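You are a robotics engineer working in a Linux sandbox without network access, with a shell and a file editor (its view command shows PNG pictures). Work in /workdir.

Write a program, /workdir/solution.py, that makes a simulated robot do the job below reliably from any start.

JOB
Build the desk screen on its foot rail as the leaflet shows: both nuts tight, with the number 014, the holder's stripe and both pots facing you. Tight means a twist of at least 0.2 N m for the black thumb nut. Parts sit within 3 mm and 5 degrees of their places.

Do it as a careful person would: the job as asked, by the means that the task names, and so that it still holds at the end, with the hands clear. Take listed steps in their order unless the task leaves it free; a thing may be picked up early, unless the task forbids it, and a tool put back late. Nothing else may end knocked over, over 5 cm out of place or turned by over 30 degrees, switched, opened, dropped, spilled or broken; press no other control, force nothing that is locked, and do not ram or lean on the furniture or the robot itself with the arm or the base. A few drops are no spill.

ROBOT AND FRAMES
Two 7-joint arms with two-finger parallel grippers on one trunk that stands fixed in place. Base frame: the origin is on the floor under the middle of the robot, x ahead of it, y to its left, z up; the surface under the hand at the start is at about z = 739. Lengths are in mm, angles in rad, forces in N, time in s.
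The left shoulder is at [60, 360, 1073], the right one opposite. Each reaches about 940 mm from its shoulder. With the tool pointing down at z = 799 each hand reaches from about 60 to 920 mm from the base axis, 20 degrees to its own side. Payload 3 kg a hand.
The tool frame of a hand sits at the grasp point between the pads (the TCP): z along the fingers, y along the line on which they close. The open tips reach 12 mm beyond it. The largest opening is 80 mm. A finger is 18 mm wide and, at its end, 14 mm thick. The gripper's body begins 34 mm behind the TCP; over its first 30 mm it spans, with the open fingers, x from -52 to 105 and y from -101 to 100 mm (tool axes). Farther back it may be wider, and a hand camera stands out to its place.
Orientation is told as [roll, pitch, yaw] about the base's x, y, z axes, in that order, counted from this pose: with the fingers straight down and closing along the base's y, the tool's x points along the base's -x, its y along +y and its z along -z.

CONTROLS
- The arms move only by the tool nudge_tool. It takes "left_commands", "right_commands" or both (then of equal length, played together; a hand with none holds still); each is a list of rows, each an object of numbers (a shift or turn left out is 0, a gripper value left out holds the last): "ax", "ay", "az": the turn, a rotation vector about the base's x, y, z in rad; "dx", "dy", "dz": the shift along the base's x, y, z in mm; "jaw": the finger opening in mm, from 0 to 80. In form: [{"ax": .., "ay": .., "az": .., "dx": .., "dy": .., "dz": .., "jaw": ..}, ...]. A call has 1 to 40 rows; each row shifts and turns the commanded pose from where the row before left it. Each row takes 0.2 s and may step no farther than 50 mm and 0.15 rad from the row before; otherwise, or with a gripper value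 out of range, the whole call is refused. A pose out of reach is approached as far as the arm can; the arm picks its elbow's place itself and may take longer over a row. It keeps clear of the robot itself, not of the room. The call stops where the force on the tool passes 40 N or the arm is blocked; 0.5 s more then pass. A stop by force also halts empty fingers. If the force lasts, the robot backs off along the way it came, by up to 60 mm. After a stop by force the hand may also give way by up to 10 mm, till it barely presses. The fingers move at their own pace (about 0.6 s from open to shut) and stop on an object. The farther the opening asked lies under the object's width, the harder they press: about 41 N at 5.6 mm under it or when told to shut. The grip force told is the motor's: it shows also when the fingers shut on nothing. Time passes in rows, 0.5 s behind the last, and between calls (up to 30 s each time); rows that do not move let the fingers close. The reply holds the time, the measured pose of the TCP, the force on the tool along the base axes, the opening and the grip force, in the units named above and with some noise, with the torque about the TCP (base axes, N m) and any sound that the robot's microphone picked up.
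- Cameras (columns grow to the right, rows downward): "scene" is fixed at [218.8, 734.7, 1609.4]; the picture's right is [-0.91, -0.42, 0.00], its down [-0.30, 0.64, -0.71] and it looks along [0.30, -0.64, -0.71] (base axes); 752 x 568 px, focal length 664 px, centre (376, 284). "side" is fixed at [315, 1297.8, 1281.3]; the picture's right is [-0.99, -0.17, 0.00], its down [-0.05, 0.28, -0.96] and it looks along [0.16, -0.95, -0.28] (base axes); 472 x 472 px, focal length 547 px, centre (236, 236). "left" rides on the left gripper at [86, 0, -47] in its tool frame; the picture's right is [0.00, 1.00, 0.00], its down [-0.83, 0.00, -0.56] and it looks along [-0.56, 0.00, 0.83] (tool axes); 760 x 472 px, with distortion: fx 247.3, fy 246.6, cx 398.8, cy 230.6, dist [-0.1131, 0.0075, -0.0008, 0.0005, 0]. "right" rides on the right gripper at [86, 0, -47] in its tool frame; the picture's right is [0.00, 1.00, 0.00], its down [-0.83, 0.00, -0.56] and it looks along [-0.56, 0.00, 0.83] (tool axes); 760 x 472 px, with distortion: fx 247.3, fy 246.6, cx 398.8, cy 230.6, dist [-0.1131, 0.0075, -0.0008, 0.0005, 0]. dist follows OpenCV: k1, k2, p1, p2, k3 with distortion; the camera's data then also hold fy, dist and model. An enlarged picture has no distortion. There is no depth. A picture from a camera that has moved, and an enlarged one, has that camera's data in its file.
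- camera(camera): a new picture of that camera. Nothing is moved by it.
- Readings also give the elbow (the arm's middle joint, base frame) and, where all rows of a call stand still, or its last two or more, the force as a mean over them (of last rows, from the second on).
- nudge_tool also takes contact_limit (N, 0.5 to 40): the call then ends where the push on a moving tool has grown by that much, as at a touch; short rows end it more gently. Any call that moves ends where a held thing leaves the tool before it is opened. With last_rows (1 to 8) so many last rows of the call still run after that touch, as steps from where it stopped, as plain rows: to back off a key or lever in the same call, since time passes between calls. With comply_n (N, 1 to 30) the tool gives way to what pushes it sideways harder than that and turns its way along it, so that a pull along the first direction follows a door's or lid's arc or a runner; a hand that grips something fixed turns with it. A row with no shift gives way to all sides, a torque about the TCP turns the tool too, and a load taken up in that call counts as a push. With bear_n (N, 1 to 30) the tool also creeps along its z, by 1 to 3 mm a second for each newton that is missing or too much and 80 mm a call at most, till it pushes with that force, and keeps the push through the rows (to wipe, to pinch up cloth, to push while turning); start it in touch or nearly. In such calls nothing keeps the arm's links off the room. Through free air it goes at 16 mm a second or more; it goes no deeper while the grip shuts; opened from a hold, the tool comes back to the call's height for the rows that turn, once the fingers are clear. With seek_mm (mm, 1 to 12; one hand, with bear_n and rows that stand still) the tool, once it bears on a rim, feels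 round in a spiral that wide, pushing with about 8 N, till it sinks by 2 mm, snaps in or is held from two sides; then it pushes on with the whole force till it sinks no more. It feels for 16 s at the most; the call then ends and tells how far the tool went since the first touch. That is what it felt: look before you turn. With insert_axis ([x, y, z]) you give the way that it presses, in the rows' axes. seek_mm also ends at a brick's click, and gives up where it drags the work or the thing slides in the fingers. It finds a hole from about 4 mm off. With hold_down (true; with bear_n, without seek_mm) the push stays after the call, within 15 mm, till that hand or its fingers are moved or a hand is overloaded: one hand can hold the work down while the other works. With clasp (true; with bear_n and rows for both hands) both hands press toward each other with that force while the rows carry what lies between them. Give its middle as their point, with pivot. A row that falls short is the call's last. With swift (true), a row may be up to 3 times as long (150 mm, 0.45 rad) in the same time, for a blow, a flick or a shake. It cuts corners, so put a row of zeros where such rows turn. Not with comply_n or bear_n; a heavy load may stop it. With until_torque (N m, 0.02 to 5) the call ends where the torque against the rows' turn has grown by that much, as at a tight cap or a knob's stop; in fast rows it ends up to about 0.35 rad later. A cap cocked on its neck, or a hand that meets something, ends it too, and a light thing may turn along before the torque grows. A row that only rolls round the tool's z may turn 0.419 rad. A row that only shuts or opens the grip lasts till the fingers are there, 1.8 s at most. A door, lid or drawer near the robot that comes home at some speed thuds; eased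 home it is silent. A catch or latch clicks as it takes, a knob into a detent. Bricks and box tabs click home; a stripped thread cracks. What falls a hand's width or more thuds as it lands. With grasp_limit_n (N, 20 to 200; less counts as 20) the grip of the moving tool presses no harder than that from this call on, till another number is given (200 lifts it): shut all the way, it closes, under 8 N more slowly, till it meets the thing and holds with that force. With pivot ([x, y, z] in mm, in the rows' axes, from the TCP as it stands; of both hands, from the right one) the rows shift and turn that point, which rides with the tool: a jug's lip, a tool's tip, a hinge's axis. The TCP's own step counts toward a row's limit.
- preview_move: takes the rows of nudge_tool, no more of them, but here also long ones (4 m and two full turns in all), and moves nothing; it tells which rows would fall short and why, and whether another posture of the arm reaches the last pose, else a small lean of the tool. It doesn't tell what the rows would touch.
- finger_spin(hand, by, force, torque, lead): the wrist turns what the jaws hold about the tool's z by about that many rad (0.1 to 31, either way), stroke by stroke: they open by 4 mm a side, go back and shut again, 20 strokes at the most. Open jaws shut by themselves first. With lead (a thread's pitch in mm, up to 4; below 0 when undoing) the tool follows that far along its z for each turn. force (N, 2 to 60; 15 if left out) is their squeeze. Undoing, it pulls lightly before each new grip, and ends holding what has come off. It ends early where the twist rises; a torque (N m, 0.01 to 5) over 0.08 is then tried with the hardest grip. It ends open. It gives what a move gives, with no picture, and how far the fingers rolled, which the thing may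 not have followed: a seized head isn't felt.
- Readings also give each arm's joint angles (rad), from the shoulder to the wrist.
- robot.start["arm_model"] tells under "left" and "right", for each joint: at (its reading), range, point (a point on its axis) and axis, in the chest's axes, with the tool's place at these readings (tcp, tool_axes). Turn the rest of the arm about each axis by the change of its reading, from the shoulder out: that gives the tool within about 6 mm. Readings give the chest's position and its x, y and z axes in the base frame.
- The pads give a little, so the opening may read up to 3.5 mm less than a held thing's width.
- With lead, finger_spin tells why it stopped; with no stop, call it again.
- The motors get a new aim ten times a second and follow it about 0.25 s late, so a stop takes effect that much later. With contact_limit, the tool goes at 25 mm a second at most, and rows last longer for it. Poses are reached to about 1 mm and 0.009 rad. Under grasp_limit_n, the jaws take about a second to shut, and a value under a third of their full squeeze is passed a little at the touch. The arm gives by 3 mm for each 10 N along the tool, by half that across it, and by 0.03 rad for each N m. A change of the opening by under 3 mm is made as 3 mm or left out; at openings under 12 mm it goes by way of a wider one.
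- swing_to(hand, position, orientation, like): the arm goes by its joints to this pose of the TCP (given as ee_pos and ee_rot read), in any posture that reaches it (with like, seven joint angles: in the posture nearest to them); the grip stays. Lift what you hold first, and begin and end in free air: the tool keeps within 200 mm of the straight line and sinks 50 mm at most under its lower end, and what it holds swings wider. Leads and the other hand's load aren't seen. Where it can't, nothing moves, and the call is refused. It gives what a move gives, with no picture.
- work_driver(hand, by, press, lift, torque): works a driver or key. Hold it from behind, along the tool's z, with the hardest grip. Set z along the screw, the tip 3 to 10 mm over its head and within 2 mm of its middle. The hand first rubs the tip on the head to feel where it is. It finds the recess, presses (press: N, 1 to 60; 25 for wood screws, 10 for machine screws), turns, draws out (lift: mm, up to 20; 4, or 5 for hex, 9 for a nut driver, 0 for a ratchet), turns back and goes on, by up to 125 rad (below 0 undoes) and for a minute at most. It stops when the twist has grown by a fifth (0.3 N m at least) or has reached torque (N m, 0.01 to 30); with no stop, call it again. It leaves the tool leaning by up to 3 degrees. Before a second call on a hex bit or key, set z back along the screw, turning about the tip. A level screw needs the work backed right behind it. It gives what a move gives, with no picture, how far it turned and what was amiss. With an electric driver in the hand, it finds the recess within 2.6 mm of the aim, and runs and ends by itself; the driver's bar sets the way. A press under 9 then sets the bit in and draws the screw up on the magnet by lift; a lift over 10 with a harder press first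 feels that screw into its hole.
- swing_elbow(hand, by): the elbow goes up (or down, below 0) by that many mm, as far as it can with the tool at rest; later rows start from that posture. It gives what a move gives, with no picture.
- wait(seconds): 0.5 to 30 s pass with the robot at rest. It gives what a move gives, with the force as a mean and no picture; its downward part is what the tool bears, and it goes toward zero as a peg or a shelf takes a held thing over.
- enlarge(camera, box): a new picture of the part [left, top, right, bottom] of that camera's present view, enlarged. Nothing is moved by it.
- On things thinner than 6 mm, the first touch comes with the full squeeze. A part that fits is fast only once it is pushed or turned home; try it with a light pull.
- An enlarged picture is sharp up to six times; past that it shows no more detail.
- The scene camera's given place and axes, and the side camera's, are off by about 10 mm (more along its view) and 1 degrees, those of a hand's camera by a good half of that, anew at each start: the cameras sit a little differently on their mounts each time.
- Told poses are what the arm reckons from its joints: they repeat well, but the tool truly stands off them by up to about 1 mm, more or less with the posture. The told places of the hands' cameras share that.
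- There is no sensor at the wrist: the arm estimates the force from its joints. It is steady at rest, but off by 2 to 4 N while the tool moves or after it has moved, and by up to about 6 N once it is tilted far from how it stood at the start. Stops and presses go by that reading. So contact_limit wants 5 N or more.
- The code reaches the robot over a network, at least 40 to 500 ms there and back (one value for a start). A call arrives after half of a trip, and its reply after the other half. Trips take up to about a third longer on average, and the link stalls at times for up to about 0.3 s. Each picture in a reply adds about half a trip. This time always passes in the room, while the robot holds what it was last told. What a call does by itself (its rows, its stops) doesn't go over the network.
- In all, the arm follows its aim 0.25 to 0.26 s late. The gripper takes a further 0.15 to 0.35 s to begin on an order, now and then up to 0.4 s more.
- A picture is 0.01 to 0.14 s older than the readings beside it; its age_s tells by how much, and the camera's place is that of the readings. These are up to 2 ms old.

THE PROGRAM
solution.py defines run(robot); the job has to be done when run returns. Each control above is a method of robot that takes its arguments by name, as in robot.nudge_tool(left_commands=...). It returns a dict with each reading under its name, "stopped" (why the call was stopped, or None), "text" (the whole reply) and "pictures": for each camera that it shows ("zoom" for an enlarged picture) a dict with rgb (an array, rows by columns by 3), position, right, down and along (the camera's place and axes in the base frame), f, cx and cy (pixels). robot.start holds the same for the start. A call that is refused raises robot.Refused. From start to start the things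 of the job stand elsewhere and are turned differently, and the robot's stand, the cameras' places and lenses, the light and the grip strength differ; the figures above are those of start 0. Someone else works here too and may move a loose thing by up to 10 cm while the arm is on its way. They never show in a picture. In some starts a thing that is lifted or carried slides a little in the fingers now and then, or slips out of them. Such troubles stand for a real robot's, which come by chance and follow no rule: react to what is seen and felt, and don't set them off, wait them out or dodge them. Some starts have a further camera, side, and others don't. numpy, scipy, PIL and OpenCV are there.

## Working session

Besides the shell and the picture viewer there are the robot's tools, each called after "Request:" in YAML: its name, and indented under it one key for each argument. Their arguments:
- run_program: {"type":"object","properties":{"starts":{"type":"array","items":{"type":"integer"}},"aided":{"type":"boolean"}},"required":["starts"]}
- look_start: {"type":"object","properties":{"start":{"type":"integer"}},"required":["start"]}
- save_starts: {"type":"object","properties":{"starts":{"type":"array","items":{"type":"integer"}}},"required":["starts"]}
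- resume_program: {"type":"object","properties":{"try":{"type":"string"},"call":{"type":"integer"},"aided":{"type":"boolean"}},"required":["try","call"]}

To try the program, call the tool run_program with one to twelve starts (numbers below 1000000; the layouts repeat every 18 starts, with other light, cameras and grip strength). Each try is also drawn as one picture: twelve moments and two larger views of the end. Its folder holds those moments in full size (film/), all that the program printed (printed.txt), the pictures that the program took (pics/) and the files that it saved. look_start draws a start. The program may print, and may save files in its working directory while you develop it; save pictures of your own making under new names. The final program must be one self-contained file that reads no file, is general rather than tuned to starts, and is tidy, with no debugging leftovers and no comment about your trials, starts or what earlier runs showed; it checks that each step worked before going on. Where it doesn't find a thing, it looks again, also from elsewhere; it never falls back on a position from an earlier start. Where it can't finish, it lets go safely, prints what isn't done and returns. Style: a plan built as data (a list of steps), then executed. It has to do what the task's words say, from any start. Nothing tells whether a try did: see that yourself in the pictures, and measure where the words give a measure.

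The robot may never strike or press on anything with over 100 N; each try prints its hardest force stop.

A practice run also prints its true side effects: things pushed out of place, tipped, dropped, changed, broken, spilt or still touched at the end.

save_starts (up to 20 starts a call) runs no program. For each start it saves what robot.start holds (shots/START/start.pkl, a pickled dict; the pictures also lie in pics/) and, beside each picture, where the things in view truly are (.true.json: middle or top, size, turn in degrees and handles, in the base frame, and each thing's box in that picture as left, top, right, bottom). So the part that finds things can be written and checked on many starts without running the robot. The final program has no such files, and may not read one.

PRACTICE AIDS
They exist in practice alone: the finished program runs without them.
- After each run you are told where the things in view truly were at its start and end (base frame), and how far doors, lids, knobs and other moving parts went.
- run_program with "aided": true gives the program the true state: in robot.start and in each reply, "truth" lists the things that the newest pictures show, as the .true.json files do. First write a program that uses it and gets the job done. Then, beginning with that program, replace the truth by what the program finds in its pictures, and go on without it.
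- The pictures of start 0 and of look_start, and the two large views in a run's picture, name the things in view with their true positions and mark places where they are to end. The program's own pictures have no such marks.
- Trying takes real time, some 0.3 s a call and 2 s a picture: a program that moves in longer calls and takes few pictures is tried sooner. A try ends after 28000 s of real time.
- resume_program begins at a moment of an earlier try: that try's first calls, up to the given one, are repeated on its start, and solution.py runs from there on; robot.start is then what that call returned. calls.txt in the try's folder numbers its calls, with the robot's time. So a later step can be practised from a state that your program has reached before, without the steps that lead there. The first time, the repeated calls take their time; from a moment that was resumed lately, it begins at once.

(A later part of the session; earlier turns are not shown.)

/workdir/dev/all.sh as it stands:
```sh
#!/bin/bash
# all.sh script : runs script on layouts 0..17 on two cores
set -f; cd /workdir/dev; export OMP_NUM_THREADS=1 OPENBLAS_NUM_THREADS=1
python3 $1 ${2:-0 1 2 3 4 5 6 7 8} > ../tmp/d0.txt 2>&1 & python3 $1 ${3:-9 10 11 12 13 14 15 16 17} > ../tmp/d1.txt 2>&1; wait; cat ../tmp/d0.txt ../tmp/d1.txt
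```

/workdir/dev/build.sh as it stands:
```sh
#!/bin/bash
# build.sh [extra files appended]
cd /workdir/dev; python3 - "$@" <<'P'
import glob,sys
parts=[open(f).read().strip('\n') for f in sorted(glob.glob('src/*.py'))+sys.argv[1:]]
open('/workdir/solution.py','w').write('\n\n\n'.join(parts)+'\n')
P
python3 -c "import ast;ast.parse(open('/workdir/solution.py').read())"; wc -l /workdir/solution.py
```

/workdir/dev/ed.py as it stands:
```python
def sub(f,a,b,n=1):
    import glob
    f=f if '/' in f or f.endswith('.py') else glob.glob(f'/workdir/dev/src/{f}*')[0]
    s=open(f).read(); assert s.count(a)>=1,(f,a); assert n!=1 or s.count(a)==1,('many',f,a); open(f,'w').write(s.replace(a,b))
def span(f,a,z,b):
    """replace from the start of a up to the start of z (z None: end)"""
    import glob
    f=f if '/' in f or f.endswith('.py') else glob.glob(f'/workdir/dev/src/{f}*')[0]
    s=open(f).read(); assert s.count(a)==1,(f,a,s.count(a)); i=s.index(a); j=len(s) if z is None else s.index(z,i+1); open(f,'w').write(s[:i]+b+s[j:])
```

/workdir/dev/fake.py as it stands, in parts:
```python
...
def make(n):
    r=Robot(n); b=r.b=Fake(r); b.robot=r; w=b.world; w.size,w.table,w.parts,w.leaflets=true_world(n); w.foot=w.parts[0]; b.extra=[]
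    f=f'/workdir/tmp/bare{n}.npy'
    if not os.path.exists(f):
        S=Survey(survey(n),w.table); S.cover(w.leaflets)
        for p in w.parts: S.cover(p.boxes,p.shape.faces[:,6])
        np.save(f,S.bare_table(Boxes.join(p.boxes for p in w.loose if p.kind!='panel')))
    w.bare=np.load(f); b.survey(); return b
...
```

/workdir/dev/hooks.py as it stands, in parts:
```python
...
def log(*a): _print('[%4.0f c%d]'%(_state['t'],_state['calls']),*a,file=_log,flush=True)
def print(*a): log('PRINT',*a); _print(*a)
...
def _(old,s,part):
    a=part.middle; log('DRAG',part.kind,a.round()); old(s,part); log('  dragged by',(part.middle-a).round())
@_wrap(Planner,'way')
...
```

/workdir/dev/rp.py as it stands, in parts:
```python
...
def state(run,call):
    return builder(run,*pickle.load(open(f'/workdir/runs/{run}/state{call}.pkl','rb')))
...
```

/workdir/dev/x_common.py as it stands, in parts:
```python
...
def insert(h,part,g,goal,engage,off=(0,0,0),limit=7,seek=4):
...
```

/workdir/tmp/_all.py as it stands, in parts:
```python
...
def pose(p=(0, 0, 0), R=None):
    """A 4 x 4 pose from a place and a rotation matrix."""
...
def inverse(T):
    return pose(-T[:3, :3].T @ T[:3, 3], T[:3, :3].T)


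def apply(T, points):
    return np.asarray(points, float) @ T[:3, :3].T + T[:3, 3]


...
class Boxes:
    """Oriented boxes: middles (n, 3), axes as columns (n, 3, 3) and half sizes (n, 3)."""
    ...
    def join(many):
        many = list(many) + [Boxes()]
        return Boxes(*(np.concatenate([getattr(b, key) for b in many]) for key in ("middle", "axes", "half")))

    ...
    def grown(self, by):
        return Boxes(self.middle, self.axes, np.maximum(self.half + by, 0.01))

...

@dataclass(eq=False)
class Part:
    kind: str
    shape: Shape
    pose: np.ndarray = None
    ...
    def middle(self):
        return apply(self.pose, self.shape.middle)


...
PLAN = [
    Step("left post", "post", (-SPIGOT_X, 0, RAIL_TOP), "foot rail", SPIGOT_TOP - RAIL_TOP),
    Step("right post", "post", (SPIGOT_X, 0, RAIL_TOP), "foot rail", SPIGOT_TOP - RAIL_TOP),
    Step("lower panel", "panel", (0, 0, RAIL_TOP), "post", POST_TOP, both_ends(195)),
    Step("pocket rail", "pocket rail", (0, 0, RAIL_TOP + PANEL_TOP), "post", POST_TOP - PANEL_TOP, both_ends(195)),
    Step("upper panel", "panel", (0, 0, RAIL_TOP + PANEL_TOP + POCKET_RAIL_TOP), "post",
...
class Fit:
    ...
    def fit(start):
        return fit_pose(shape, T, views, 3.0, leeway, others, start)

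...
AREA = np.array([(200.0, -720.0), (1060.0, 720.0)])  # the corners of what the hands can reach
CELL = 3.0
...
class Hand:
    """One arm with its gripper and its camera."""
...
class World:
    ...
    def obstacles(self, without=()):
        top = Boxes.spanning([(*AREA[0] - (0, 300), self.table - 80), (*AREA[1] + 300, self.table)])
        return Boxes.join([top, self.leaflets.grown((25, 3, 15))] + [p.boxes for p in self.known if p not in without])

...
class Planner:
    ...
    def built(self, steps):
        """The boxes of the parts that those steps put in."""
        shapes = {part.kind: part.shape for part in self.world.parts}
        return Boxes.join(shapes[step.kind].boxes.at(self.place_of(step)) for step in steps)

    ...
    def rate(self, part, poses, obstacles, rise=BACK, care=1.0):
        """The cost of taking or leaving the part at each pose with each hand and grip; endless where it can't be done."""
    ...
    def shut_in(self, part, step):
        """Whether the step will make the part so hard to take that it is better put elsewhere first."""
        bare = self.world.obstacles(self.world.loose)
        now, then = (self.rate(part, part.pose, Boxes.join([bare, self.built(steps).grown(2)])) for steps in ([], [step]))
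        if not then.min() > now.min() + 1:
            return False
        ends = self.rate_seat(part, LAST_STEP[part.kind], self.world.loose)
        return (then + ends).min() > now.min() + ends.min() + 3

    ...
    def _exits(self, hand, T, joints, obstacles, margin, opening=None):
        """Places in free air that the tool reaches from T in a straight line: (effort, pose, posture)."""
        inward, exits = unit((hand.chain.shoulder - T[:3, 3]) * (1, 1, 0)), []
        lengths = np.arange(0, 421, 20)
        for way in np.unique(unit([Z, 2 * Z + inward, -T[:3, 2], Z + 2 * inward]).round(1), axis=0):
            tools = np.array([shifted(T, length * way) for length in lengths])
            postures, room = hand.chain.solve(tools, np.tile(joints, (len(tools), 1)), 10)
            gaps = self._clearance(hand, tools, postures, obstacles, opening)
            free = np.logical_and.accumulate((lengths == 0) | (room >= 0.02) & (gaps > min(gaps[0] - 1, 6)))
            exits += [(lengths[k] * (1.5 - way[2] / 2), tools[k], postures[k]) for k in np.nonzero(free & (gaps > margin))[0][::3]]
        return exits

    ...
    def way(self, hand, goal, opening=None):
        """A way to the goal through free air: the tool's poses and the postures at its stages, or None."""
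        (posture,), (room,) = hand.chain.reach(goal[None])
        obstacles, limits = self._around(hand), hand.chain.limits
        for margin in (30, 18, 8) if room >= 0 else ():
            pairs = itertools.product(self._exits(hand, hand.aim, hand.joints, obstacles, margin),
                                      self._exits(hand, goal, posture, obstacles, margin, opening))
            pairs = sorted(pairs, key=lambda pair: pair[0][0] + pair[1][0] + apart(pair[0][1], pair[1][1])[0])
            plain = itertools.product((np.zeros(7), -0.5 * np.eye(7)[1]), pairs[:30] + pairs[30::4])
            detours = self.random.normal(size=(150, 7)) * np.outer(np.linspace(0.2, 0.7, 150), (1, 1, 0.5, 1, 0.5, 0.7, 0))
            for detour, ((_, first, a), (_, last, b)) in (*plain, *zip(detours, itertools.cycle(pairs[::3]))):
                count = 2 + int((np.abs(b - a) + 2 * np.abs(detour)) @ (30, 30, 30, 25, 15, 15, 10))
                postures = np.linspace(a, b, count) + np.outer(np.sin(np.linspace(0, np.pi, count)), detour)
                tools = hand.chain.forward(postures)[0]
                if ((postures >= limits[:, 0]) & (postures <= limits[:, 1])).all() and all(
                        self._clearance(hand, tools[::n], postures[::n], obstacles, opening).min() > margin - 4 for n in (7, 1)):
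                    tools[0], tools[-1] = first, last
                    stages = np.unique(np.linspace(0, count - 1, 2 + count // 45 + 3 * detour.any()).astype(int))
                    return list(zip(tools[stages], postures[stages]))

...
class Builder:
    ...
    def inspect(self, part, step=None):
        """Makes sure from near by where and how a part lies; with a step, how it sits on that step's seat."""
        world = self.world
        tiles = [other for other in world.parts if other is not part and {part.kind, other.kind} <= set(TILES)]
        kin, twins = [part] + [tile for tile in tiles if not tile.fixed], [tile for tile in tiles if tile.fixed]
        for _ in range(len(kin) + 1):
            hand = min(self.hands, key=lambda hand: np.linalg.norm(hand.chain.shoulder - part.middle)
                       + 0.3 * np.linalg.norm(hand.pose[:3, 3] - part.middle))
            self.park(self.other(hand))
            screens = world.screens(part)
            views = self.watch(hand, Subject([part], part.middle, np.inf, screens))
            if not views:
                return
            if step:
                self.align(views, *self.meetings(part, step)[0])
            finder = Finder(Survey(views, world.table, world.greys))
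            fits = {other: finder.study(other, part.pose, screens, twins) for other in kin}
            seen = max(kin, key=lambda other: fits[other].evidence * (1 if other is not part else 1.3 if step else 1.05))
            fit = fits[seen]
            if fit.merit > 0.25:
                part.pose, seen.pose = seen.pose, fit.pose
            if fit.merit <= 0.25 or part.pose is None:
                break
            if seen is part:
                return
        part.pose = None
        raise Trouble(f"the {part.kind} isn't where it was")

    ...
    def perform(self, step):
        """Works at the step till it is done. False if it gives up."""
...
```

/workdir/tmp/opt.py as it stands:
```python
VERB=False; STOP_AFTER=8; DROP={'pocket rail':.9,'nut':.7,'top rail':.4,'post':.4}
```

```bash
cd /workdir/dev; cat > ../tmp/t.py <<'E'
import sys; sys.path.insert(0,'/workdir/dev')
from rp import *
for call,k in ((404,2),(453,3),(537,4),(589,5),(725,6)):
    b=state('031_start52',call); p=b.planner; w=b.world; step=PLAN[k]
    for part in w.loose:
        if part.kind=='nut' and part.middle[1]>0:
            bare=w.obstacles(w.loose); print(call,part.middle.round(),part.pose[2,:3].round(1),[p.rate(part,part.pose,Boxes.join([bare,p.built(s).grown(2)])).min().round(1) for s in ([],[step])],p.shut_in(part,step))
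E
python3 ../tmp/t.py; grep "survey" ../runs/031_start52/log.txt | grep -o "^.\{12\}\|nut[^]]*\]" | sed 's/  */ /g' | tr '\n' ' ' | cut -c1-500; grep -A1 "study nut" ../runs/031_start52/log.txt | sed 's/  */ /g' | tail -2
```

```text
404 [727. 106. 745.] [-0.  0.  1.] [np.float64(inf), np.float64(inf)] False
453 [727. 106. 745.] [-0.  0.  1.] [np.float64(inf), np.float64(inf)] False
537 [727. 106. 745.] [-0.  0.  1.] [np.float64(inf), np.float64(inf)] False
589 [727. 106. 745.] [-0.  0.  1.] [np.float64(inf), np.float64(inf)] False
725 [726. 107. 748.] [-0. -0.  1.] [np.float64(inf), np.float64(inf)] False
[ 25 c27] s nut:60[846 38] nut:58[ 827 -382] [ 130 c79] s nut:60[846 38] nut:59[ 827 -383] [ 519 c313]  nut:59[846 38] nut:57[ 827 -382] [ 701 c404]  nut:57[ 827 -383] nut:54[727 106] [1087 c639]  nut:57[ 827 -382] nut:48[726 107] [1643 c871]  nut:46[727 107] [1727 c907]  nut:46[726 108] [1809 c943]  nut:45[726 108] [1883 c977]  nut:47[726 108] [1962 c1011] nut:42[726 108] [2039 c1045] nut:48[726 108] [2114 c1079] nut:45[726 108] [2190 c1115] nut:48[727 107] 
[2216 c1124] study nut merit 0.49 [ 1.6 0.2 -0. -0. -0. 10.5] low -0.0 ERR(0.9 0.2 -0.2|0 -180) o073
[2216 c1124] DRAG nut [728. 106. 748.]
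```

```bash
cd /workdir/dev; cat > ../tmp/e.py <<'E'
import sys; sys.path.insert(0,'/workdir/dev')
from ed import *
sub('70','''            if fit.merit > 0.25:
                part.pose, seen.pose = seen.pose, fit.pose
            if fit.merit <= 0.25 or part.pose is None:
                break
''','''            if fit.merit < 0.3:
                break
            part.pose, seen.pose = seen.pose, fit.pose
            if part.pose is None:
                break
''')
sub('60','''        if not then.min() > now.min() + 1:
            return False
''','''        if not np.isfinite(now.min()):
            return step.kind == "panel" and apply(inverse(self.world.foot.pose), part.middle)[1] > 0
        if then.min() < now.min() + 1:
            return False
''')
sub('hooks.py',"log('  dragged by',(part.middle-a).round())","log('  dragged by',part.pose is not None and (part.middle-a).round())")
E
python3 ../tmp/e.py; grep -n "^AREA\|^CELL" src/*.py; cat > ../tmp/t.py <<'E'
import sys; sys.path.insert(0,'/workdir/dev')
from fake import *
old=Hand.read; lo={}
def read(s,r):
    old(s,r)
    if s.load: m=s.load.middle; k=s.load.kind; lo[k]=min(lo.get(k,(999,)),(int(m[0]),int(m[1]),int(m[2])))
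Hand.read=read
for n in map(int,sys.argv[1:]):
    lo.clear(); b=make(n); xs,ys=np.nonzero(b.world.bare); print(n,'bare',AREA[0]+CELL*np.array([xs.min(),ys.min()]),AREA[0]+CELL*np.array([xs.max(),ys.max()]),[(p.kind,int(p.middle[0])) for p in b.world.loose if p.middle[0]<380])
    for step in PLAN: b.perform(step)
    print('   ',{k:v for k,v in lo.items() if v[0]<380})
E
./build.sh hooks.py ../tmp/opt.py; cp ../tmp/t.py edge.py; ./all.sh edge.py "0 2" "5 13" | grep -v "tilt"
```

```text
src/35_survey.py:3:AREA = np.array([(200.0, -720.0), (1060.0, 720.0)])  # the corners of what the hands can reach
src/35_survey.py:4:CELL = 3.0
src/35_survey.py:5:CELLS = ((AREA[1] - AREA[0]) / CELL).astype(int)
2588 /workdir/solution.py
0 bare [ 203. -717.] [1052.  714.] [('tile 4', 366), ('tile 0', 349), ('tile 1', 334)]
    {'holder': (374, -16, 869), 'nut': (336, -72, 890), 'tile 0': (349, 71, 816), 'tile 1': (334, 8, 816), 'tile 4': (326, 57, 996), 'cup': (234, -733, 913)}
2 bare [ 215. -717.] [1052.  714.] [('tile 4', 333), ('tile 0', 351), ('tile 1', 368)]
    {'tile 0': (351, 146, 812), 'tile 1': (368, 93, 812), 'tile 4': (305, 147, 938)}
5 bare [ 203. -717.] [1052.  714.] [('nut', 377), ('tile 4', 319), ('tile 0', 326), ('tile 1', 332)]
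    {'pocket rail': (376, 51, 1090), 'nut': (377, -301, 796), 'tile 0': (326, 260, 819), 'tile 1': (332, 197, 819), 'tile 4': (279, 248, 999)}
13 bare [ 203. -717.] [1052.  714.] [('post', 343), ('holder', 334), ('tile 4', 291), ('tile 0', 289), ('tile 1', 288)]
    {'post': (343, -213, 900), 'panel': (357, 477, 1078), 'holder': (334, -63, 806), 'tile 0': (289, 266, 818), 'tile 1': (287, 203, 818), 'tile 4': (290, 228, 1052), 'caddy': (355, 28, 1019)}
```

View /workdir/runs/030_start49/film.png

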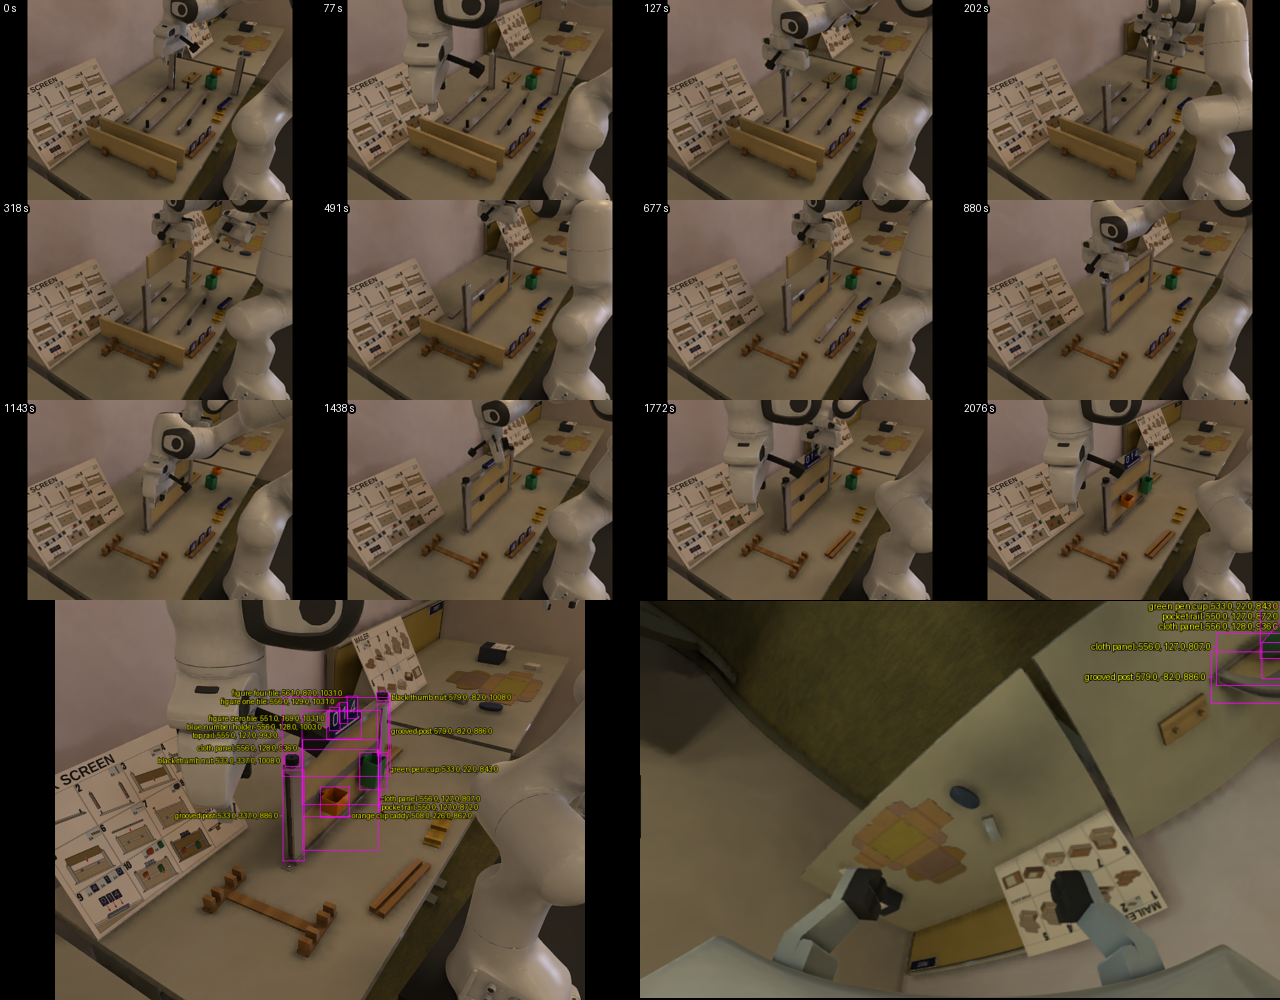

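```bash
cd /workdir/dev; cat > ../tmp/e.py <<'E'
import sys; sys.path.insert(0,'/workdir/dev')
from ed import *
sub('60','''

@dataclass
class Carry:''','''INLAND = np.array([(400, -560), (900, 560)])  # the corners of the area that is well inside the table's edges


def overhang(tools):
    """How far out toward the table's edges these poses are."""
    return np.linalg.norm(tools[..., :2, 3] - np.clip(tools[..., :2, 3], *INLAND), axis=-1)


@dataclass
class Carry:''')
sub('60','''            exits += [(lengths[k] * (1.5 - way[2] / 2), tools[k], postures[k]) for k in np.nonzero(free & (gaps > margin))[0][::3]]
''','''            efforts = lengths * (1.5 - way[2] / 2) + 4 * bool(hand.load) * overhang(tools)
            exits += [(efforts[k], tools[k], postures[k]) for k in np.nonzero(free & (gaps > margin))[0][::3]]
''')
sub('60','''                if ((postures >= limits[:, 0]) & (postures <= limits[:, 1])).all() and all(
''','''                if hand.load and margin > 8 and overhang(tools).max() > overhang(tools[[0, -1]]).max() + 15:
                    continue
                if ((postures >= limits[:, 0]) & (postures <= limits[:, 1])).all() and all(
''')
E
python3 ../tmp/e.py; echo "VERB=False; STOP_AFTER=None" > ../tmp/opt.py; ./build.sh hooks.py ../tmp/opt.py; time ./all.sh edge.py "0 2" "5 13" | grep -v "tilt\|bare"; cd ..; python3 - <<'E'
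import glob,re
for f in sorted(glob.glob('runs/030*/log.txt')):
    last=None; out=[]
    for l in open(f):
        m=re.match(r'\[\s*(\d+)',l)
        if not m: continue
        t=int(m.group(1))
        if 'picked' in l or ' took ' in l: last=t; first=None
        if ('left the tool' in l or 'thud' in l or 'slipped' in l) and last and first is None: first=t
        if 'slipped' in l: out.append((l.split(': the ')[-1].split(' has')[0],first-last))
    print(f[9:16],out,end='; ')
E
```

```text
2597 /workdir/solution.py
    {'tile 0': (349, 71, 816), 'tile 1': (334, 8, 816), 'tile 4': (366, 138, 816)}
    {'tile 0': (351, 146, 812), 'tile 1': (368, 93, 812), 'tile 4': (333, 203, 812)}
    {'nut': (377, -301, 796), 'tile 0': (326, 260, 819), 'tile 1': (332, 197, 819), 'tile 4': (319, 224, 1053)}
    {'post': (343, -213, 900), 'holder': (334, -63, 806), 'tile 0': (289, 266, 818), 'tile 1': (287, 203, 818), 'tile 4': (290, 228, 1052)}
start36 [('holder', 11)]; start37 [('pocket rail', 0), ('holder', 4)]; start38 [('caddy', 0)]; start39 [('caddy', 3), ('caddy', 8)]; start41 [('top rail', 0)]; start46 [('tile 1', 4), ('cup', 4)]; start47 [('tile 0', 4), ('tile 0', 5)]; start48 []; start49 [('top rail', 2)]; start50 [('tile 4', 5)]; start51 [('pocket rail', 1)]; start52 []; 
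real	2m17.644s
user	3m51.279s
sys	0m1.711s
```

Request:
run_program:
  starts: [50,52,57,58,59,60,61,62,63,64,65,66]
  aided: true

```text
start 50: the program ran to its end; ended at 2028 s after 1050 calls; force stops 0; side effects: none; picture: runs/032_start50/film.png
truly, at the start (base frame, mm): grooved post middle [784.0, -135.0, 861.0], turned -171.0 degrees; grooved post middle [655.0, -337.0, 861.0], turned 36.0 degrees; cloth panel middle [431.0, 480.0, 791.0], turned 22.0 degrees; cloth panel middle [459.0, 414.0, 791.0], turned 22.0 degrees; pocket rail middle [516.0, 66.0, 750.0], turned -74.0 degrees; green pen cup middle [735.0, 135.0, 773.0], turned 8.0 degrees; orange clip caddy middle [481.0, -289.0, 754.0], turned 142.0 degrees; top rail middle [454.0, -1.0, 742.0], turned -79.0 degrees; blue number holder middle [414.0, -121.0, 754.0], turned -81.0 degrees; figure zero tile middle [363.0, 130.0, 765.0], turned -77.0 degrees; figure one tile middle [377.0, 70.0, 765.0], turned -77.0 degrees; figure four tile middle [348.0, 194.0, 765.0], turned -77.0 degrees; black thumb nut middle [639.0, -414.0, 743.0], turned -153.0 degrees; black thumb nut middle [579.0, -316.0, 743.0], turned -127.0 degrees; tile stand middle [363.0, 130.0, 742.0], turned -77.0 degrees; post board middle [719.0, -251.0, 750.0], turned -77.0 degrees
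truly, at the end (base frame, mm): grooved post middle [640.0, -114.0, 877.0], turned -79.0 degrees; grooved post middle [544.0, 292.0, 877.0], turned 101.0 degrees; cloth panel middle [592.0, 89.0, 927.0], turned -77.0 degrees; cloth panel middle [592.0, 89.0, 800.0], turned -77.0 degrees; pocket rail middle [586.0, 88.0, 863.0], turned -77.0 degrees; green pen cup middle [582.0, -18.0, 835.0], turned -77.0 degrees; orange clip caddy middle [533.0, 180.0, 854.0], turned -77.0 degrees; top rail middle [592.0, 90.0, 983.0], turned -77.0 degrees; blue number holder middle [593.0, 91.0, 993.0], turned -77.0 degrees; figure zero tile middle [583.0, 130.0, 1021.0], turned -77.0 degrees; figure one tile middle [592.0, 92.0, 1021.0], turned -77.0 degrees; figure four tile middle [602.0, 52.0, 1021.0], turned -76.0 degrees; black thumb nut middle [544.0, 292.0, 999.0], turned 20.0 degrees; black thumb nut middle [640.0, -114.0, 999.0], turned 27.0 degrees
The desk screen is built.

start 52: the program ran to its end; ended at 1234 s after 645 calls; force stops 0; side effects: screen post0 on the floor; picture: runs/032_start52/film.png
truly, at the start (base frame, mm): grooved post middle [914.0, -351.0, 755.0], turned -45.0 degrees; grooved post middle [646.0, -374.0, 854.0], turned -9.0 degrees; cloth panel middle [477.0, 503.0, 791.0], turned 13.0 degrees; cloth panel middle [491.0, 440.0, 791.0], turned 13.0 degrees; pocket rail middle [595.0, 193.0, 754.0], turned -69.0 degrees; green pen cup middle [548.0, -264.0, 774.0], turned 61.0 degrees; orange clip caddy middle [680.0, -278.0, 757.0], turned -100.0 degrees; top rail middle [511.0, 49.0, 746.0], turned -76.0 degrees; blue number holder middle [476.0, -106.0, 757.0], turned -71.0 degrees; figure zero tile middle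 [423.0, 106.0, 768.0], turned -66.0 degrees; figure one tile middle [446.0, 55.0, 768.0], turned -66.0 degrees; figure four tile middle [399.0, 161.0, 768.0], turned -66.0 degrees; black thumb nut middle [846.0, 37.0, 747.0], turned -163.0 degrees; black thumb nut middle [826.0, -382.0, 747.0], turned -74.0 degrees; holder rest middle [476.0, -106.0, 747.0], turned -71.0 degrees; panel stand middle [484.0, 471.0, 755.0], turned -77.0 degrees
truly, at the end (base frame, mm): grooved post middle [438.0, -664.0, 11.0], turned 59.0 degrees; grooved post middle [634.0, 292.0, 869.0], turned 105.0 degrees; cloth panel middle [477.0, 503.0, 791.0], turned 13.0 degrees; cloth panel middle [491.0, 440.0, 791.0], turned 13.0 degrees; pocket rail middle [595.0, 193.0, 754.0], turned -69.0 degrees; green pen cup middle [548.0, -264.0, 774.0], turned 61.0 degrees; orange clip caddy middle [680.0, -278.0, 757.0], turned -100.0 degrees; top rail middle [511.0, 49.0, 746.0], turned -76.0 degrees; blue number holder middle [476.0, -106.0, 757.0], turned -71.0 degrees; figure zero tile middle [423.0, 106.0, 768.0], turned -66.0 degrees; figure one tile middle [446.0, 55.0, 768.0], turned -66.0 degrees; figure four tile middle [399.0, 161.0, 768.0], turned -66.0 degrees; black thumb nut middle [846.0, 37.0, 747.0], turned -163.0 degrees; black thumb nut middle [826.0, -382.0, 747.0], turned -74.0 degrees
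right post: the post isn't where it was
right post: no post is in sight
right post: no post is in sight
right post: no post is in sight
right post: no post is in sight
right post: no post is in sight
right post: no post is in sight
right post: no post is in sight
right post: no post is in sight
Not done: right post, lower panel, pocket rail, upper panel, top rail, left nut, right nut, holder, tile 0, tile 1, tile 4, caddy, cup

start 57: the program ran to its end; ended at 3571 s after 1859 calls; force stops 0; side effects: screen cup on the floor; picture: runs/032_start57/film.png
truly, at the start (base frame, mm): grooved post middle [668.0, -6.0, 778.0], turned 10.0 degrees; grooved post middle [744.0, 39.0, 869.0], turned 127.0 degrees; cloth panel middle [534.0, 555.0, 795.0], turned 24.0 degrees; cloth panel middle [564.0, 486.0, 795.0], turned 24.0 degrees; pocket rail middle [564.0, 150.0, 752.0], turned -78.0 degrees; green pen cup middle [608.0, -213.0, 776.0], turned 27.0 degrees; orange clip caddy middle [494.0, -161.0, 756.0], turned 75.0 degrees; top rail middle [493.0, 147.0, 743.0], turned -80.0 degrees; blue number holder middle [637.0, 13.0, 749.0], turned 115.0 degrees; figure zero tile middle [414.0, 233.0, 768.0], turned -81.0 degrees; figure one tile middle [424.0, 169.0, 768.0], turned -81.0 degrees; figure four tile middle [403.0, 302.0, 768.0], turned -81.0 degrees; black thumb nut middle [613.0, -331.0, 744.0], turned 167.0 degrees; black thumb nut middle [641.0, -132.0, 744.0], turned -31.0 degrees; tile stand middle [414.0, 233.0, 744.0], turned -81.0 degrees; holder rest middle [455.0, 8.0, 744.0], turned -80.0 degrees
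truly, at the end (base frame, mm): grooved post middle [713.0, -60.0, 886.0], turned -83.0 degrees; grooved post middle [638.0, 375.0, 886.0], turned 98.0 degrees; cloth panel middle [675.0, 157.0, 804.0], turned -80.0 degrees; cloth panel middle [675.0, 158.0, 939.0], turned -80.0 degrees; pocket rail middle [669.0, 157.0, 871.0], turned -80.0 degrees; green pen cup middle [104.0, -377.0, 26.0], turned 157.0 degrees; orange clip caddy middle [619.0, 258.0, 862.0], turned -80.0 degrees; top rail middle [675.0, 158.0, 998.0], turned -80.0 degrees; blue number holder middle [675.0, 158.0, 1009.0], turned -80.0 degrees; figure zero tile middle [668.0, 200.0, 1038.0], turned -81.0 degrees; figure one tile middle [676.0, 158.0, 1038.0], turned -80.0 degrees; figure four tile middle [683.0, 115.0, 1038.0], turned -80.0 degrees; black thumb nut middle [713.0, -60.0, 1015.0], turned 132.0 degrees; black thumb nut middle [638.0, 375.0, 1015.0], turned 103.0 degrees
top rail: the top rail has slipped out of the fingers
top rail: the right arm stopped: fell short
cup: the cup isn't where it was
cup: the cup isn't where it was
cup: the cup isn't where it was
cup: the cup isn't where it was
cup: the cup isn't where it was
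cup: the cup isn't where it was
cup: the cup isn't where it was
cup: the cup isn't where it was
cup: the cup isn't where it was
Not done: cup

start 58: the program ran to its end; ended at 2089 s after 1070 calls; force stops 0; side effects: none; picture: runs/032_start58/film.png
truly, at the start (base frame, mm): grooved post middle [442.0, -432.0, 870.0], turned 161.0 degrees; grooved post middle [587.0, -538.0, 870.0], turned -87.0 degrees; cloth panel middle [612.0, 294.0, 802.0], turned -10.0 degrees; cloth panel middle [600.0, 225.0, 802.0], turned -10.0 degrees; pocket rail middle [515.0, -35.0, 761.0], turned -107.0 degrees; green pen cup middle [316.0, -464.0, 783.0], turned -46.0 degrees; orange clip caddy middle [785.0, -410.0, 765.0], turned -131.0 degrees; top rail middle [397.0, -99.0, 753.0], turned -97.0 degrees; blue number holder middle [325.0, -150.0, 764.0], turned -99.0 degrees; figure zero tile middle [357.0, 83.0, 776.0], turned -104.0 degrees; figure one tile middle [342.0, 25.0, 776.0], turned -104.0 degrees; figure four tile middle [372.0, 147.0, 776.0], turned -104.0 degrees; black thumb nut middle [678.0, -340.0, 754.0], turned -63.0 degrees; black thumb nut middle [735.0, -252.0, 754.0], turned -68.0 degrees; tile stand middle [357.0, 83.0, 753.0], turned -104.0 degrees; post board middle [591.0, -439.0, 761.0], turned -97.0 degrees
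truly, at the end (base frame, mm): grooved post middle [565.0, -280.0, 886.0], turned -99.0 degrees; grooved post middle [615.0, 128.0, 886.0], turned -100.0 degrees; cloth panel middle [590.0, -76.0, 810.0], turned -97.0 degrees; cloth panel middle [590.0, -75.0, 935.0], turned -97.0 degrees; pocket rail middle [585.0, -75.0, 872.0], turned -97.0 degrees; green pen cup middle [545.0, -170.0, 844.0], turned -97.0 degrees; orange clip caddy middle [567.0, 29.0, 863.0], turned -97.0 degrees; top rail middle [590.0, -75.0, 990.0], turned -97.0 degrees; blue number holder middle [591.0, -74.0, 1000.0], turned -97.0 degrees; figure zero tile middle [596.0, -35.0, 1027.0], turned -97.0 degrees; figure one tile middle [591.0, -73.0, 1027.0], turned -97.0 degrees; figure four tile middle [586.0, -114.0, 1027.0], turned -97.0 degrees; black thumb nut middle [615.0, 128.0, 1005.0], turned 103.0 degrees; black thumb nut middle [565.0, -280.0, 1005.0], turned 105.0 degrees
The desk screen is built.

start 59: the program ran to its end; ended at 2834 s after 1482 calls; force stops 0; side effects: none; picture: runs/032_start59/film.png
truly, at the start (base frame, mm): grooved post middle [744.0, 19.0, 874.0], turned -26.0 degrees; grooved post middle [480.0, -280.0, 874.0], turned -91.0 degrees; cloth panel middle [526.0, 590.0, 801.0], turned 8.0 degrees; cloth panel middle [537.0, 516.0, 801.0], turned 8.0 degrees; pocket rail middle [467.0, 179.0, 758.0], turned -88.0 degrees; green pen cup middle [547.0, -31.0, 782.0], turned 13.0 degrees; orange clip caddy middle [674.0, -318.0, 762.0], turned -124.0 degrees; top rail middle [407.0, 161.0, 749.0], turned -87.0 degrees; blue number holder middle [608.0, 113.0, 761.0], turned -20.0 degrees; figure zero tile middle [326.0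, 260.0, 774.0], turned -84.0 degrees; figure one tile middle [332.0, 197.0, 774.0], turned -84.0 degrees; figure four tile middle [319.0, 329.0, 774.0], turned -84.0 degrees; black thumb nut middle [502.0, -166.0, 750.0], turned 180.0 degrees; black thumb nut middle [377.0, -301.0, 750.0], turned -152.0 degrees; panel stand middle [532.0, 553.0, 759.0], turned -82.0 degrees; post board middle [688.0, -66.0, 758.0], turned -100.0 degrees
truly, at the end (base frame, mm): grooved post middle [575.0, 364.0, 891.0], turned -89.0 degrees; grooved post middle [602.0, -72.0, 891.0], turned -88.0 degrees; cloth panel middle [588.0, 147.0, 942.0], turned -86.0 degrees; cloth panel middle [588.0, 146.0, 809.0], turned -86.0 degrees; pocket rail middle [582.0, 146.0, 876.0], turned -86.0 degrees; green pen cup middle [559.0, 39.0, 846.0], turned -86.0 degrees; orange clip caddy middle [544.0, 251.0, 866.0], turned -86.0 degrees; top rail middle [589.0, 147.0, 1001.0], turned -87.0 degrees; blue number holder middle [588.0, 147.0, 1011.0], turned -87.0 degrees; figure zero tile middle [585.0, 189.0, 1040.0], turned -87.0 degrees; figure one tile middle [588.0, 148.0, 1040.0], turned -86.0 degrees; figure four tile middle [590.0, 104.0, 1040.0], turned -86.0 degrees; black thumb nut middle [602.0, -72.0, 1017.0], turned 73.0 degrees; black thumb nut middle [575.0, 364.0, 1017.0], turned -43.0 degrees
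left nut: the nut doesn't go in
tile 4: the left arm stopped: stopped (left hand): the held thing left the tool; the commanded pose is now the measured one
tile 4: the tile 4 has slipped out of the fingers
caddy: the left arm stopped: stopped in row 7 (left hand): the held thing left the tool; the commanded pose is now the measured one
caddy: the caddy has slipped out of the fingers
The desk screen is built.

start 60: the program ran to its end; ended at 1938 s after 1094 calls; force stops 0; side effects: none; picture: runs/032_start60/film.png
truly, at the start (base frame, mm): grooved post middle [352.0, -284.0, 863.0], turned -7.0 degrees; grooved post middle [443.0, -450.0, 863.0], turned 128.0 degrees; cloth panel middle [538.0, 380.0, 798.0], turned -27.0 degrees; cloth panel middle [508.0, 321.0, 798.0], turned -27.0 degrees; pocket rail middle [493.0, -4.0, 760.0], turned 71.0 degrees; green pen cup middle [720.0, -88.0, 781.0], turned 112.0 degrees; orange clip caddy middle [593.0, -140.0, 763.0], turned 158.0 degrees; top rail middle [383.0, -21.0, 752.0], turned -92.0 degrees; blue number holder middle [447.0, -277.0, 758.0], turned -66.0 degrees; figure zero tile middle [321.0, 87.0, 774.0], turned -88.0 degrees; figure one tile middle [322.0, 30.0, 774.0], turned -88.0 degrees; figure four tile middle [319.0, 149.0, 774.0], turned -88.0 degrees; black thumb nut middle [479.0, -389.0, 753.0], turned -5.0 degrees; black thumb nut middle [378.0, -466.0, 753.0], turned 84.0 degrees; desk screen leaflet middle [871.0, 262.0, 883.0], turned -96.0 degrees; post board middle [567.0, -364.0, 760.0], turned -96.0 degrees
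truly, at the end (base frame, mm): grooved post middle [538.0, -194.0, 878.0], turned 83.0 degrees; grooved post middle [576.0, 193.0, 878.0], turned -98.0 degrees; cloth panel middle [557.0, -1.0, 806.0], turned -95.0 degrees; cloth panel middle [556.0, -1.0, 925.0], turned -95.0 degrees; pocket rail middle [551.0, 0.0, 865.0], turned -95.0 degrees; green pen cup middle [516.0, -92.0, 838.0], turned -95.0 degrees; orange clip caddy middle [532.0, 97.0, 856.0], turned -95.0 degrees; top rail middle [556.0, 0.0, 977.0], turned -95.0 degrees; blue number holder middle [556.0, 0.0, 986.0], turned -96.0 degrees; figure zero tile middle [560.0, 38.0, 1012.0], turned -95.0 degrees; figure one tile middle [557.0, 0.0, 1012.0], turned -96.0 degrees; figure four tile middle [553.0, -38.0, 1012.0], turned -96.0 degrees; black thumb nut middle [575.0, 193.0, 991.0], turned 35.0 degrees; black thumb nut middle [538.0, -194.0, 991.0], turned 103.0 degrees
The desk screen is built.

start 61: the program ran to its end; ended at 2261 s after 1209 calls; force stops 0; side effects: none; picture: runs/032_start61/film.png
truly, at the start (base frame, mm): grooved post middle [668.0, -155.0, 865.0], turned 157.0 degrees; grooved post middle [469.0, -454.0, 865.0], turned 123.0 degrees; cloth panel middle [440.0, 449.0, 792.0], turned 14.0 degrees; cloth panel middle [458.0, 377.0, 792.0], turned 14.0 degrees; pocket rail middle [471.0, 62.0, 749.0], turned -77.0 degrees; green pen cup middle [671.0, -42.0, 773.0], turned 46.0 degrees; orange clip caddy middle [808.0, -96.0, 754.0], turned -142.0 degrees; top rail middle [395.0, -14.0, 741.0], turned -80.0 degrees; blue number holder middle [364.0, -183.0, 753.0], turned -83.0 degrees; figure zero tile middle [306.0, 93.0, 765.0],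 turned -84.0 degrees; figure one tile middle [313.0, 29.0, 765.0], turned -84.0 degrees; figure four tile middle [298.0, 161.0, 765.0], turned -84.0 degrees; black thumb nut middle [521.0, -180.0, 742.0], turned 79.0 degrees; black thumb nut middle [642.0, -459.0, 742.0], turned 162.0 degrees; desk screen leaflet middle [784.0, 419.0, 866.0], turned -81.0 degrees; panel stand middle [449.0, 413.0, 750.0], turned -76.0 degrees
truly, at the end (base frame, mm): grooved post middle [619.0, -187.0, 882.0], turned -82.0 degrees; grooved post middle [538.0, 240.0, 882.0], turned -81.0 degrees; cloth panel middle [578.0, 27.0, 933.0], turned -79.0 degrees; cloth panel middle [579.0, 26.0, 801.0], turned -79.0 degrees; pocket rail middle [573.0, 26.0, 867.0], turned -79.0 degrees; green pen cup middle [563.0, -84.0, 837.0], turned -79.0 degrees; orange clip caddy middle [522.0, 123.0, 857.0], turned -79.0 degrees; top rail middle [578.0, 27.0, 992.0], turned -79.0 degrees; blue number holder middle [578.0, 27.0, 1002.0], turned -79.0 degrees; figure zero tile middle [570.0, 69.0, 1031.0], turned -79.0 degrees; figure one tile middle [578.0, 27.0, 1031.0], turned -79.0 degrees; figure four tile middle [586.0, -15.0, 1031.0], turned -79.0 degrees; black thumb nut middle [619.0, -187.0, 1008.0], turned 61.0 degrees; black thumb nut middle [538.0, 240.0, 1008.0], turned 107.0 degrees
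lower panel: the cup isn't where it was
The desk screen is built.

start 62: the program ran to its end; ended at 2034 s after 1008 calls; force stops 0; side effects: none; picture: runs/032_start62/film.png
truly, at the start (base frame, mm): grooved post middle [528.0, -131.0, 871.0], turned 175.0 degrees; grooved post middle [610.0, -328.0, 871.0], turned 56.0 degrees; cloth panel middle [659.0, 442.0, 803.0], turned 2.0 degrees; cloth panel middle [661.0, 372.0, 803.0], turned 2.0 degrees; pocket rail middle [762.0, -14.0, 763.0], turned -111.0 degrees; green pen cup middle [814.0, -312.0, 786.0], turned 111.0 degrees; orange clip caddy middle [579.0, -21.0, 767.0], turned -104.0 degrees; top rail middle [513.0, 81.0, 755.0], turned -96.0 degrees; blue number holder middle [652.0, 130.0, 762.0], turned -106.0 degrees; figure zero tile middle [475.0, 232.0, 778.0], turned -94.0 degrees; figure one tile middle [471.0, 173.0, 778.0], turned -94.0 degrees; figure four tile middle [479.0, 296.0, 778.0], turned -94.0 degrees; black thumb nut middle [530.0, -303.0, 756.0], turned 163.0 degrees; black thumb nut middle [440.0, -152.0, 756.0], turned -156.0 degrees; post board middle [697.0, -302.0, 763.0], turned -96.0 degrees; tile stand middle [475.0, 232.0, 756.0], turned -94.0 degrees
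truly, at the end (base frame, mm): grooved post middle [714.0, 263.0, 887.0], turned 81.0 degrees; grooved post middle [670.0, -141.0, 887.0], turned 81.0 degrees; cloth panel middle [692.0, 61.0, 811.0], turned -96.0 degrees; cloth panel middle [692.0, 61.0, 935.0], turned -96.0 degrees; pocket rail middle [686.0, 62.0, 873.0], turned -96.0 degrees; green pen cup middle [648.0, -33.0, 845.0], turned -96.0 degrees; orange clip caddy middle [668.0, 164.0, 864.0], turned -96.0 degrees; top rail middle [692.0, 61.0, 990.0], turned -96.0 degrees; blue number holder middle [692.0, 61.0, 999.0], turned -96.0 degrees; figure zero tile middle [697.0, 100.0, 1027.0], turned -96.0 degrees; figure one tile middle [693.0, 61.0, 1027.0], turned -97.0 degrees; figure four tile middle [688.0, 22.0, 1027.0], turned -96.0 degrees; black thumb nut middle [670.0, -140.0, 1005.0], turned 71.0 degrees; black thumb nut middle [714.0, 263.0, 1005.0], turned 82.0 degrees
The desk screen is built.

start 63: the program ran to its end; ended at 2152 s after 1089 calls; force stops 0; side effects: none; picture: runs/032_start63/film.png
truly, at the start (base frame, mm): grooved post middle [564.0, -303.0, 870.0], turned -89.0 degrees; grooved post middle [685.0, -196.0, 870.0], turned -24.0 degrees; cloth panel middle [515.0, 560.0, 802.0], turned 20.0 degrees; cloth panel middle [539.0, 495.0, 802.0], turned 20.0 degrees; pocket rail middle [579.0, 2.0, 762.0], turned 98.0 degrees; green pen cup middle [721.0, 116.0, 784.0], turned 96.0 degrees; orange clip caddy middle [860.0, -287.0, 766.0], turned 155.0 degrees; top rail middle [483.0, 166.0, 754.0], turned -82.0 degrees; blue number holder middle [423.0, 45.0, 765.0], turned -90.0 degrees; figure zero tile middle [370.0, 291.0, 777.0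], turned -67.0 degrees; figure one tile middle [393.0, 236.0, 777.0], turned -67.0 degrees; figure four tile middle [345.0, 351.0, 777.0], turned -67.0 degrees; black thumb nut middle [654.0, -269.0, 755.0], turned -80.0 degrees; black thumb nut middle [444.0, -82.0, 755.0], turned 75.0 degrees; tile stand middle [370.0, 291.0, 754.0], turned -67.0 degrees; holder rest middle [409.0, 69.0, 755.0], turned -84.0 degrees
truly, at the end (base frame, mm): grooved post middle [587.0, 384.0, 886.0], turned -82.0 degrees; grooved post middle [664.0, -15.0, 886.0], turned 99.0 degrees; cloth panel middle [626.0, 184.0, 810.0], turned -79.0 degrees; cloth panel middle [625.0, 185.0, 934.0], turned -79.0 degrees; pocket rail middle [620.0, 184.0, 872.0], turned -79.0 degrees; green pen cup middle [612.0, 81.0, 844.0], turned -79.0 degrees; orange clip caddy middle [572.0, 275.0, 862.0], turned -79.0 degrees; top rail middle [625.0, 185.0, 988.0], turned -79.0 degrees; blue number holder middle [626.0, 184.0, 998.0], turned -79.0 degrees; figure zero tile middle [618.0, 223.0, 1025.0], turned -79.0 degrees; figure one tile middle [626.0, 185.0, 1025.0], turned -79.0 degrees; figure four tile middle [634.0, 145.0, 1025.0], turned -79.0 degrees; black thumb nut middle [664.0, -15.0, 1003.0], turned -127.0 degrees; black thumb nut middle [587.0, 384.0, 1003.0], turned -84.0 degrees
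The desk screen is built.

start 64: the program ran to its end; ended at 1850 s after 1025 calls; force stops 0; side effects: none; picture: runs/032_start64/film.png
truly, at the start (base frame, mm): grooved post middle [516.0, -326.0, 867.0], turned -53.0 degrees; grooved post middle [644.0, -564.0, 757.0], turned -1.0 degrees; cloth panel middle [640.0, 466.0, 799.0], turned -13.0 degrees; cloth panel middle [625.0, 399.0, 799.0], turned -13.0 degrees; pocket rail middle [747.0, 33.0, 760.0], turned -76.0 degrees; green pen cup middle [557.0, -247.0, 782.0], turned 119.0 degrees; orange clip caddy middle [902.0, -117.0, 764.0], turned 69.0 degrees; top rail middle [551.0, 75.0, 752.0], turned -101.0 degrees; blue number holder middle [440.0, -190.0, 763.0], turned 96.0 degrees; figure zero tile middle [451.0, 132.0, 774.0], turned -87.0 degrees; figure one tile middle [454.0, 73.0, 774.0], turned -87.0 degrees; figure four tile middle [449.0, 196.0, 774.0], turned -87.0 degrees; black thumb nut middle [747.0, -217.0, 753.0], turned 77.0 degrees; black thumb nut middle [517.0, -405.0, 753.0], turned 38.0 degrees; post board middle [666.0, -356.0, 760.0], turned -89.0 degrees; holder rest middle [457.0, -134.0, 753.0], turned -98.0 degrees
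truly, at the end (base frame, mm): grooved post middle [670.0, 239.0, 882.0], turned -95.0 degrees; grooved post middle [656.0, -162.0, 882.0], turned 86.0 degrees; cloth panel middle [662.0, 38.0, 930.0], turned -92.0 degrees; cloth panel middle [663.0, 39.0, 807.0], turned -92.0 degrees; pocket rail middle [657.0, 38.0, 869.0], turned -92.0 degrees; green pen cup middle [626.0, -60.0, 841.0], turned -92.0 degrees; orange clip caddy middle [631.0, 136.0, 859.0], turned -92.0 degrees; top rail middle [662.0, 39.0, 984.0], turned -92.0 degrees; blue number holder middle [662.0, 40.0, 993.0], turned -92.0 degrees; figure zero tile middle [664.0, 79.0, 1020.0], turned -92.0 degrees; figure one tile middle [663.0, 41.0, 1020.0], turned -92.0 degrees; figure four tile middle [661.0, 0.0, 1020.0], turned -92.0 degrees; black thumb nut middle [670.0, 239.0, 999.0], turned -84.0 degrees; black thumb nut middle [656.0, -162.0, 999.0], turned 60.0 degrees
The desk screen is built.

start 65: the program ran to its end; ended at 2638 s after 1147 calls; force stops 0; side effects: none; picture: runs/032_start65/film.png
truly, at the start (base frame, mm): grooved post middle [764.0, -198.0, 866.0], turned 0.0 degrees; grooved post middle [525.0, -430.0, 866.0], turned 53.0 degrees; cloth panel middle [688.0, 333.0, 797.0], turned -14.0 degrees; cloth panel middle [671.0, 265.0, 797.0], turned -14.0 degrees; pocket rail middle [621.0, -26.0, 756.0], turned -96.0 degrees; green pen cup middle [869.0, -136.0, 779.0], turned 46.0 degrees; orange clip caddy middle [444.0, -376.0, 760.0], turned -20.0 degrees; top rail middle [517.0, -51.0, 748.0], turned -92.0 degrees; blue number holder middle [399.0, -179.0, 753.0], turned -97.0 degrees; figure zero tile middle [452.0, 58.0, 772.0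], turned -99.0 degrees; figure one tile middle [442.0, -2.0, 772.0], turned -99.0 degrees; figure four tile middle [462.0, 123.0, 772.0], turned -99.0 degrees; black thumb nut middle [617.0, -288.0, 749.0], turned 37.0 degrees; black thumb nut middle [551.0, -348.0, 749.0], turned -86.0 degrees; tile stand middle [452.0, 58.0, 749.0], turned -99.0 degrees; post board middle [714.0, -401.0, 756.0], turned -94.0 degrees
truly, at the end (base frame, mm): grooved post middle [680.0, -245.0, 883.0], turned 83.0 degrees; grooved post middle [710.0, 167.0, 883.0], turned 83.0 degrees; cloth panel middle [695.0, -39.0, 805.0], turned -94.0 degrees; cloth panel middle [695.0, -39.0, 932.0], turned -94.0 degrees; pocket rail middle [690.0, -38.0, 868.0], turned -94.0 degrees; green pen cup middle [654.0, -136.0, 840.0], turned -94.0 degrees; orange clip caddy middle [667.0, 65.0, 859.0], turned -94.0 degrees; top rail middle [695.0, -38.0, 987.0], turned -94.0 degrees; blue number holder middle [696.0, -38.0, 997.0], turned -94.0 degrees; figure zero tile middle [699.0, 2.0, 1025.0], turned -94.0 degrees; figure one tile middle [696.0, -37.0, 1025.0], turned -94.0 degrees; figure four tile middle [693.0, -79.0, 1025.0], turned -94.0 degrees; black thumb nut middle [680.0, -245.0, 1002.0], turned -16.0 degrees; black thumb nut middle [710.0, 167.0, 1002.0], turned 88.0 degrees
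lower panel: the cup isn't under the hand
The desk screen is built.

start 66: the program ran to its end; ended at 1749 s after 975 calls; force stops 0; side effects: none; picture: runs/032_start66/film.png
truly, at the start (base frame, mm): grooved post middle [585.0, -218.0, 864.0], turned 109.0 degrees; grooved post middle [671.0, -431.0, 864.0], turned -164.0 degrees; cloth panel middle [564.0, 461.0, 800.0], turned 12.0 degrees; cloth panel middle [578.0, 397.0, 800.0], turned 12.0 degrees; pocket rail middle [546.0, 57.0, 763.0], turned 89.0 degrees; green pen cup middle [617.0, -42.0, 784.0], turned -91.0 degrees; orange clip caddy middle [420.0, -289.0, 766.0], turned 88.0 degrees; top rail middle [486.0, 8.0, 755.0], turned -93.0 degrees; blue number holder middle [384.0, -104.0, 761.0], turned 87.0 degrees; figure zero tile middle [417.0, 121.0, 777.0], turned -81.0 degrees; figure one tile middle [425.0, 65.0, 777.0], turned -81.0 degrees; figure four tile middle [407.0, 181.0, 777.0], turned -81.0 degrees; black thumb nut middle [495.0, -386.0, 756.0], turned 45.0 degrees; black thumb nut middle [692.0, -102.0, 756.0], turned -108.0 degrees; holder rest middle [420.0, -82.0, 756.0], turned -90.0 degrees; tile stand middle [417.0, 121.0, 756.0], turned -81.0 degrees
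truly, at the end (base frame, mm): grooved post middle [664.0, 218.0, 879.0], turned 87.0 degrees; grooved post middle [662.0, -164.0, 879.0], turned -92.0 degrees; cloth panel middle [663.0, 27.0, 924.0], turned -90.0 degrees; cloth panel middle [663.0, 27.0, 808.0], turned -90.0 degrees; pocket rail middle [658.0, 28.0, 866.0], turned -90.0 degrees; green pen cup middle [631.0, -65.0, 840.0], turned -90.0 degrees; orange clip caddy middle [630.0, 121.0, 857.0], turned -90.0 degrees; top rail middle [662.0, 27.0, 976.0], turned -90.0 degrees; blue number holder middle [663.0, 27.0, 985.0], turned -90.0 degrees; figure zero tile middle [663.0, 63.0, 1010.0], turned -90.0 degrees; figure one tile middle [663.0, 27.0, 1010.0], turned -90.0 degrees; figure four tile middle [663.0, -11.0, 1010.0], turned -90.0 degrees; black thumb nut middle [662.0, -163.0, 990.0], turned -88.0 degrees; black thumb nut middle [664.0, 218.0, 990.0], turned -150.0 degrees
The desk screen is built.
```

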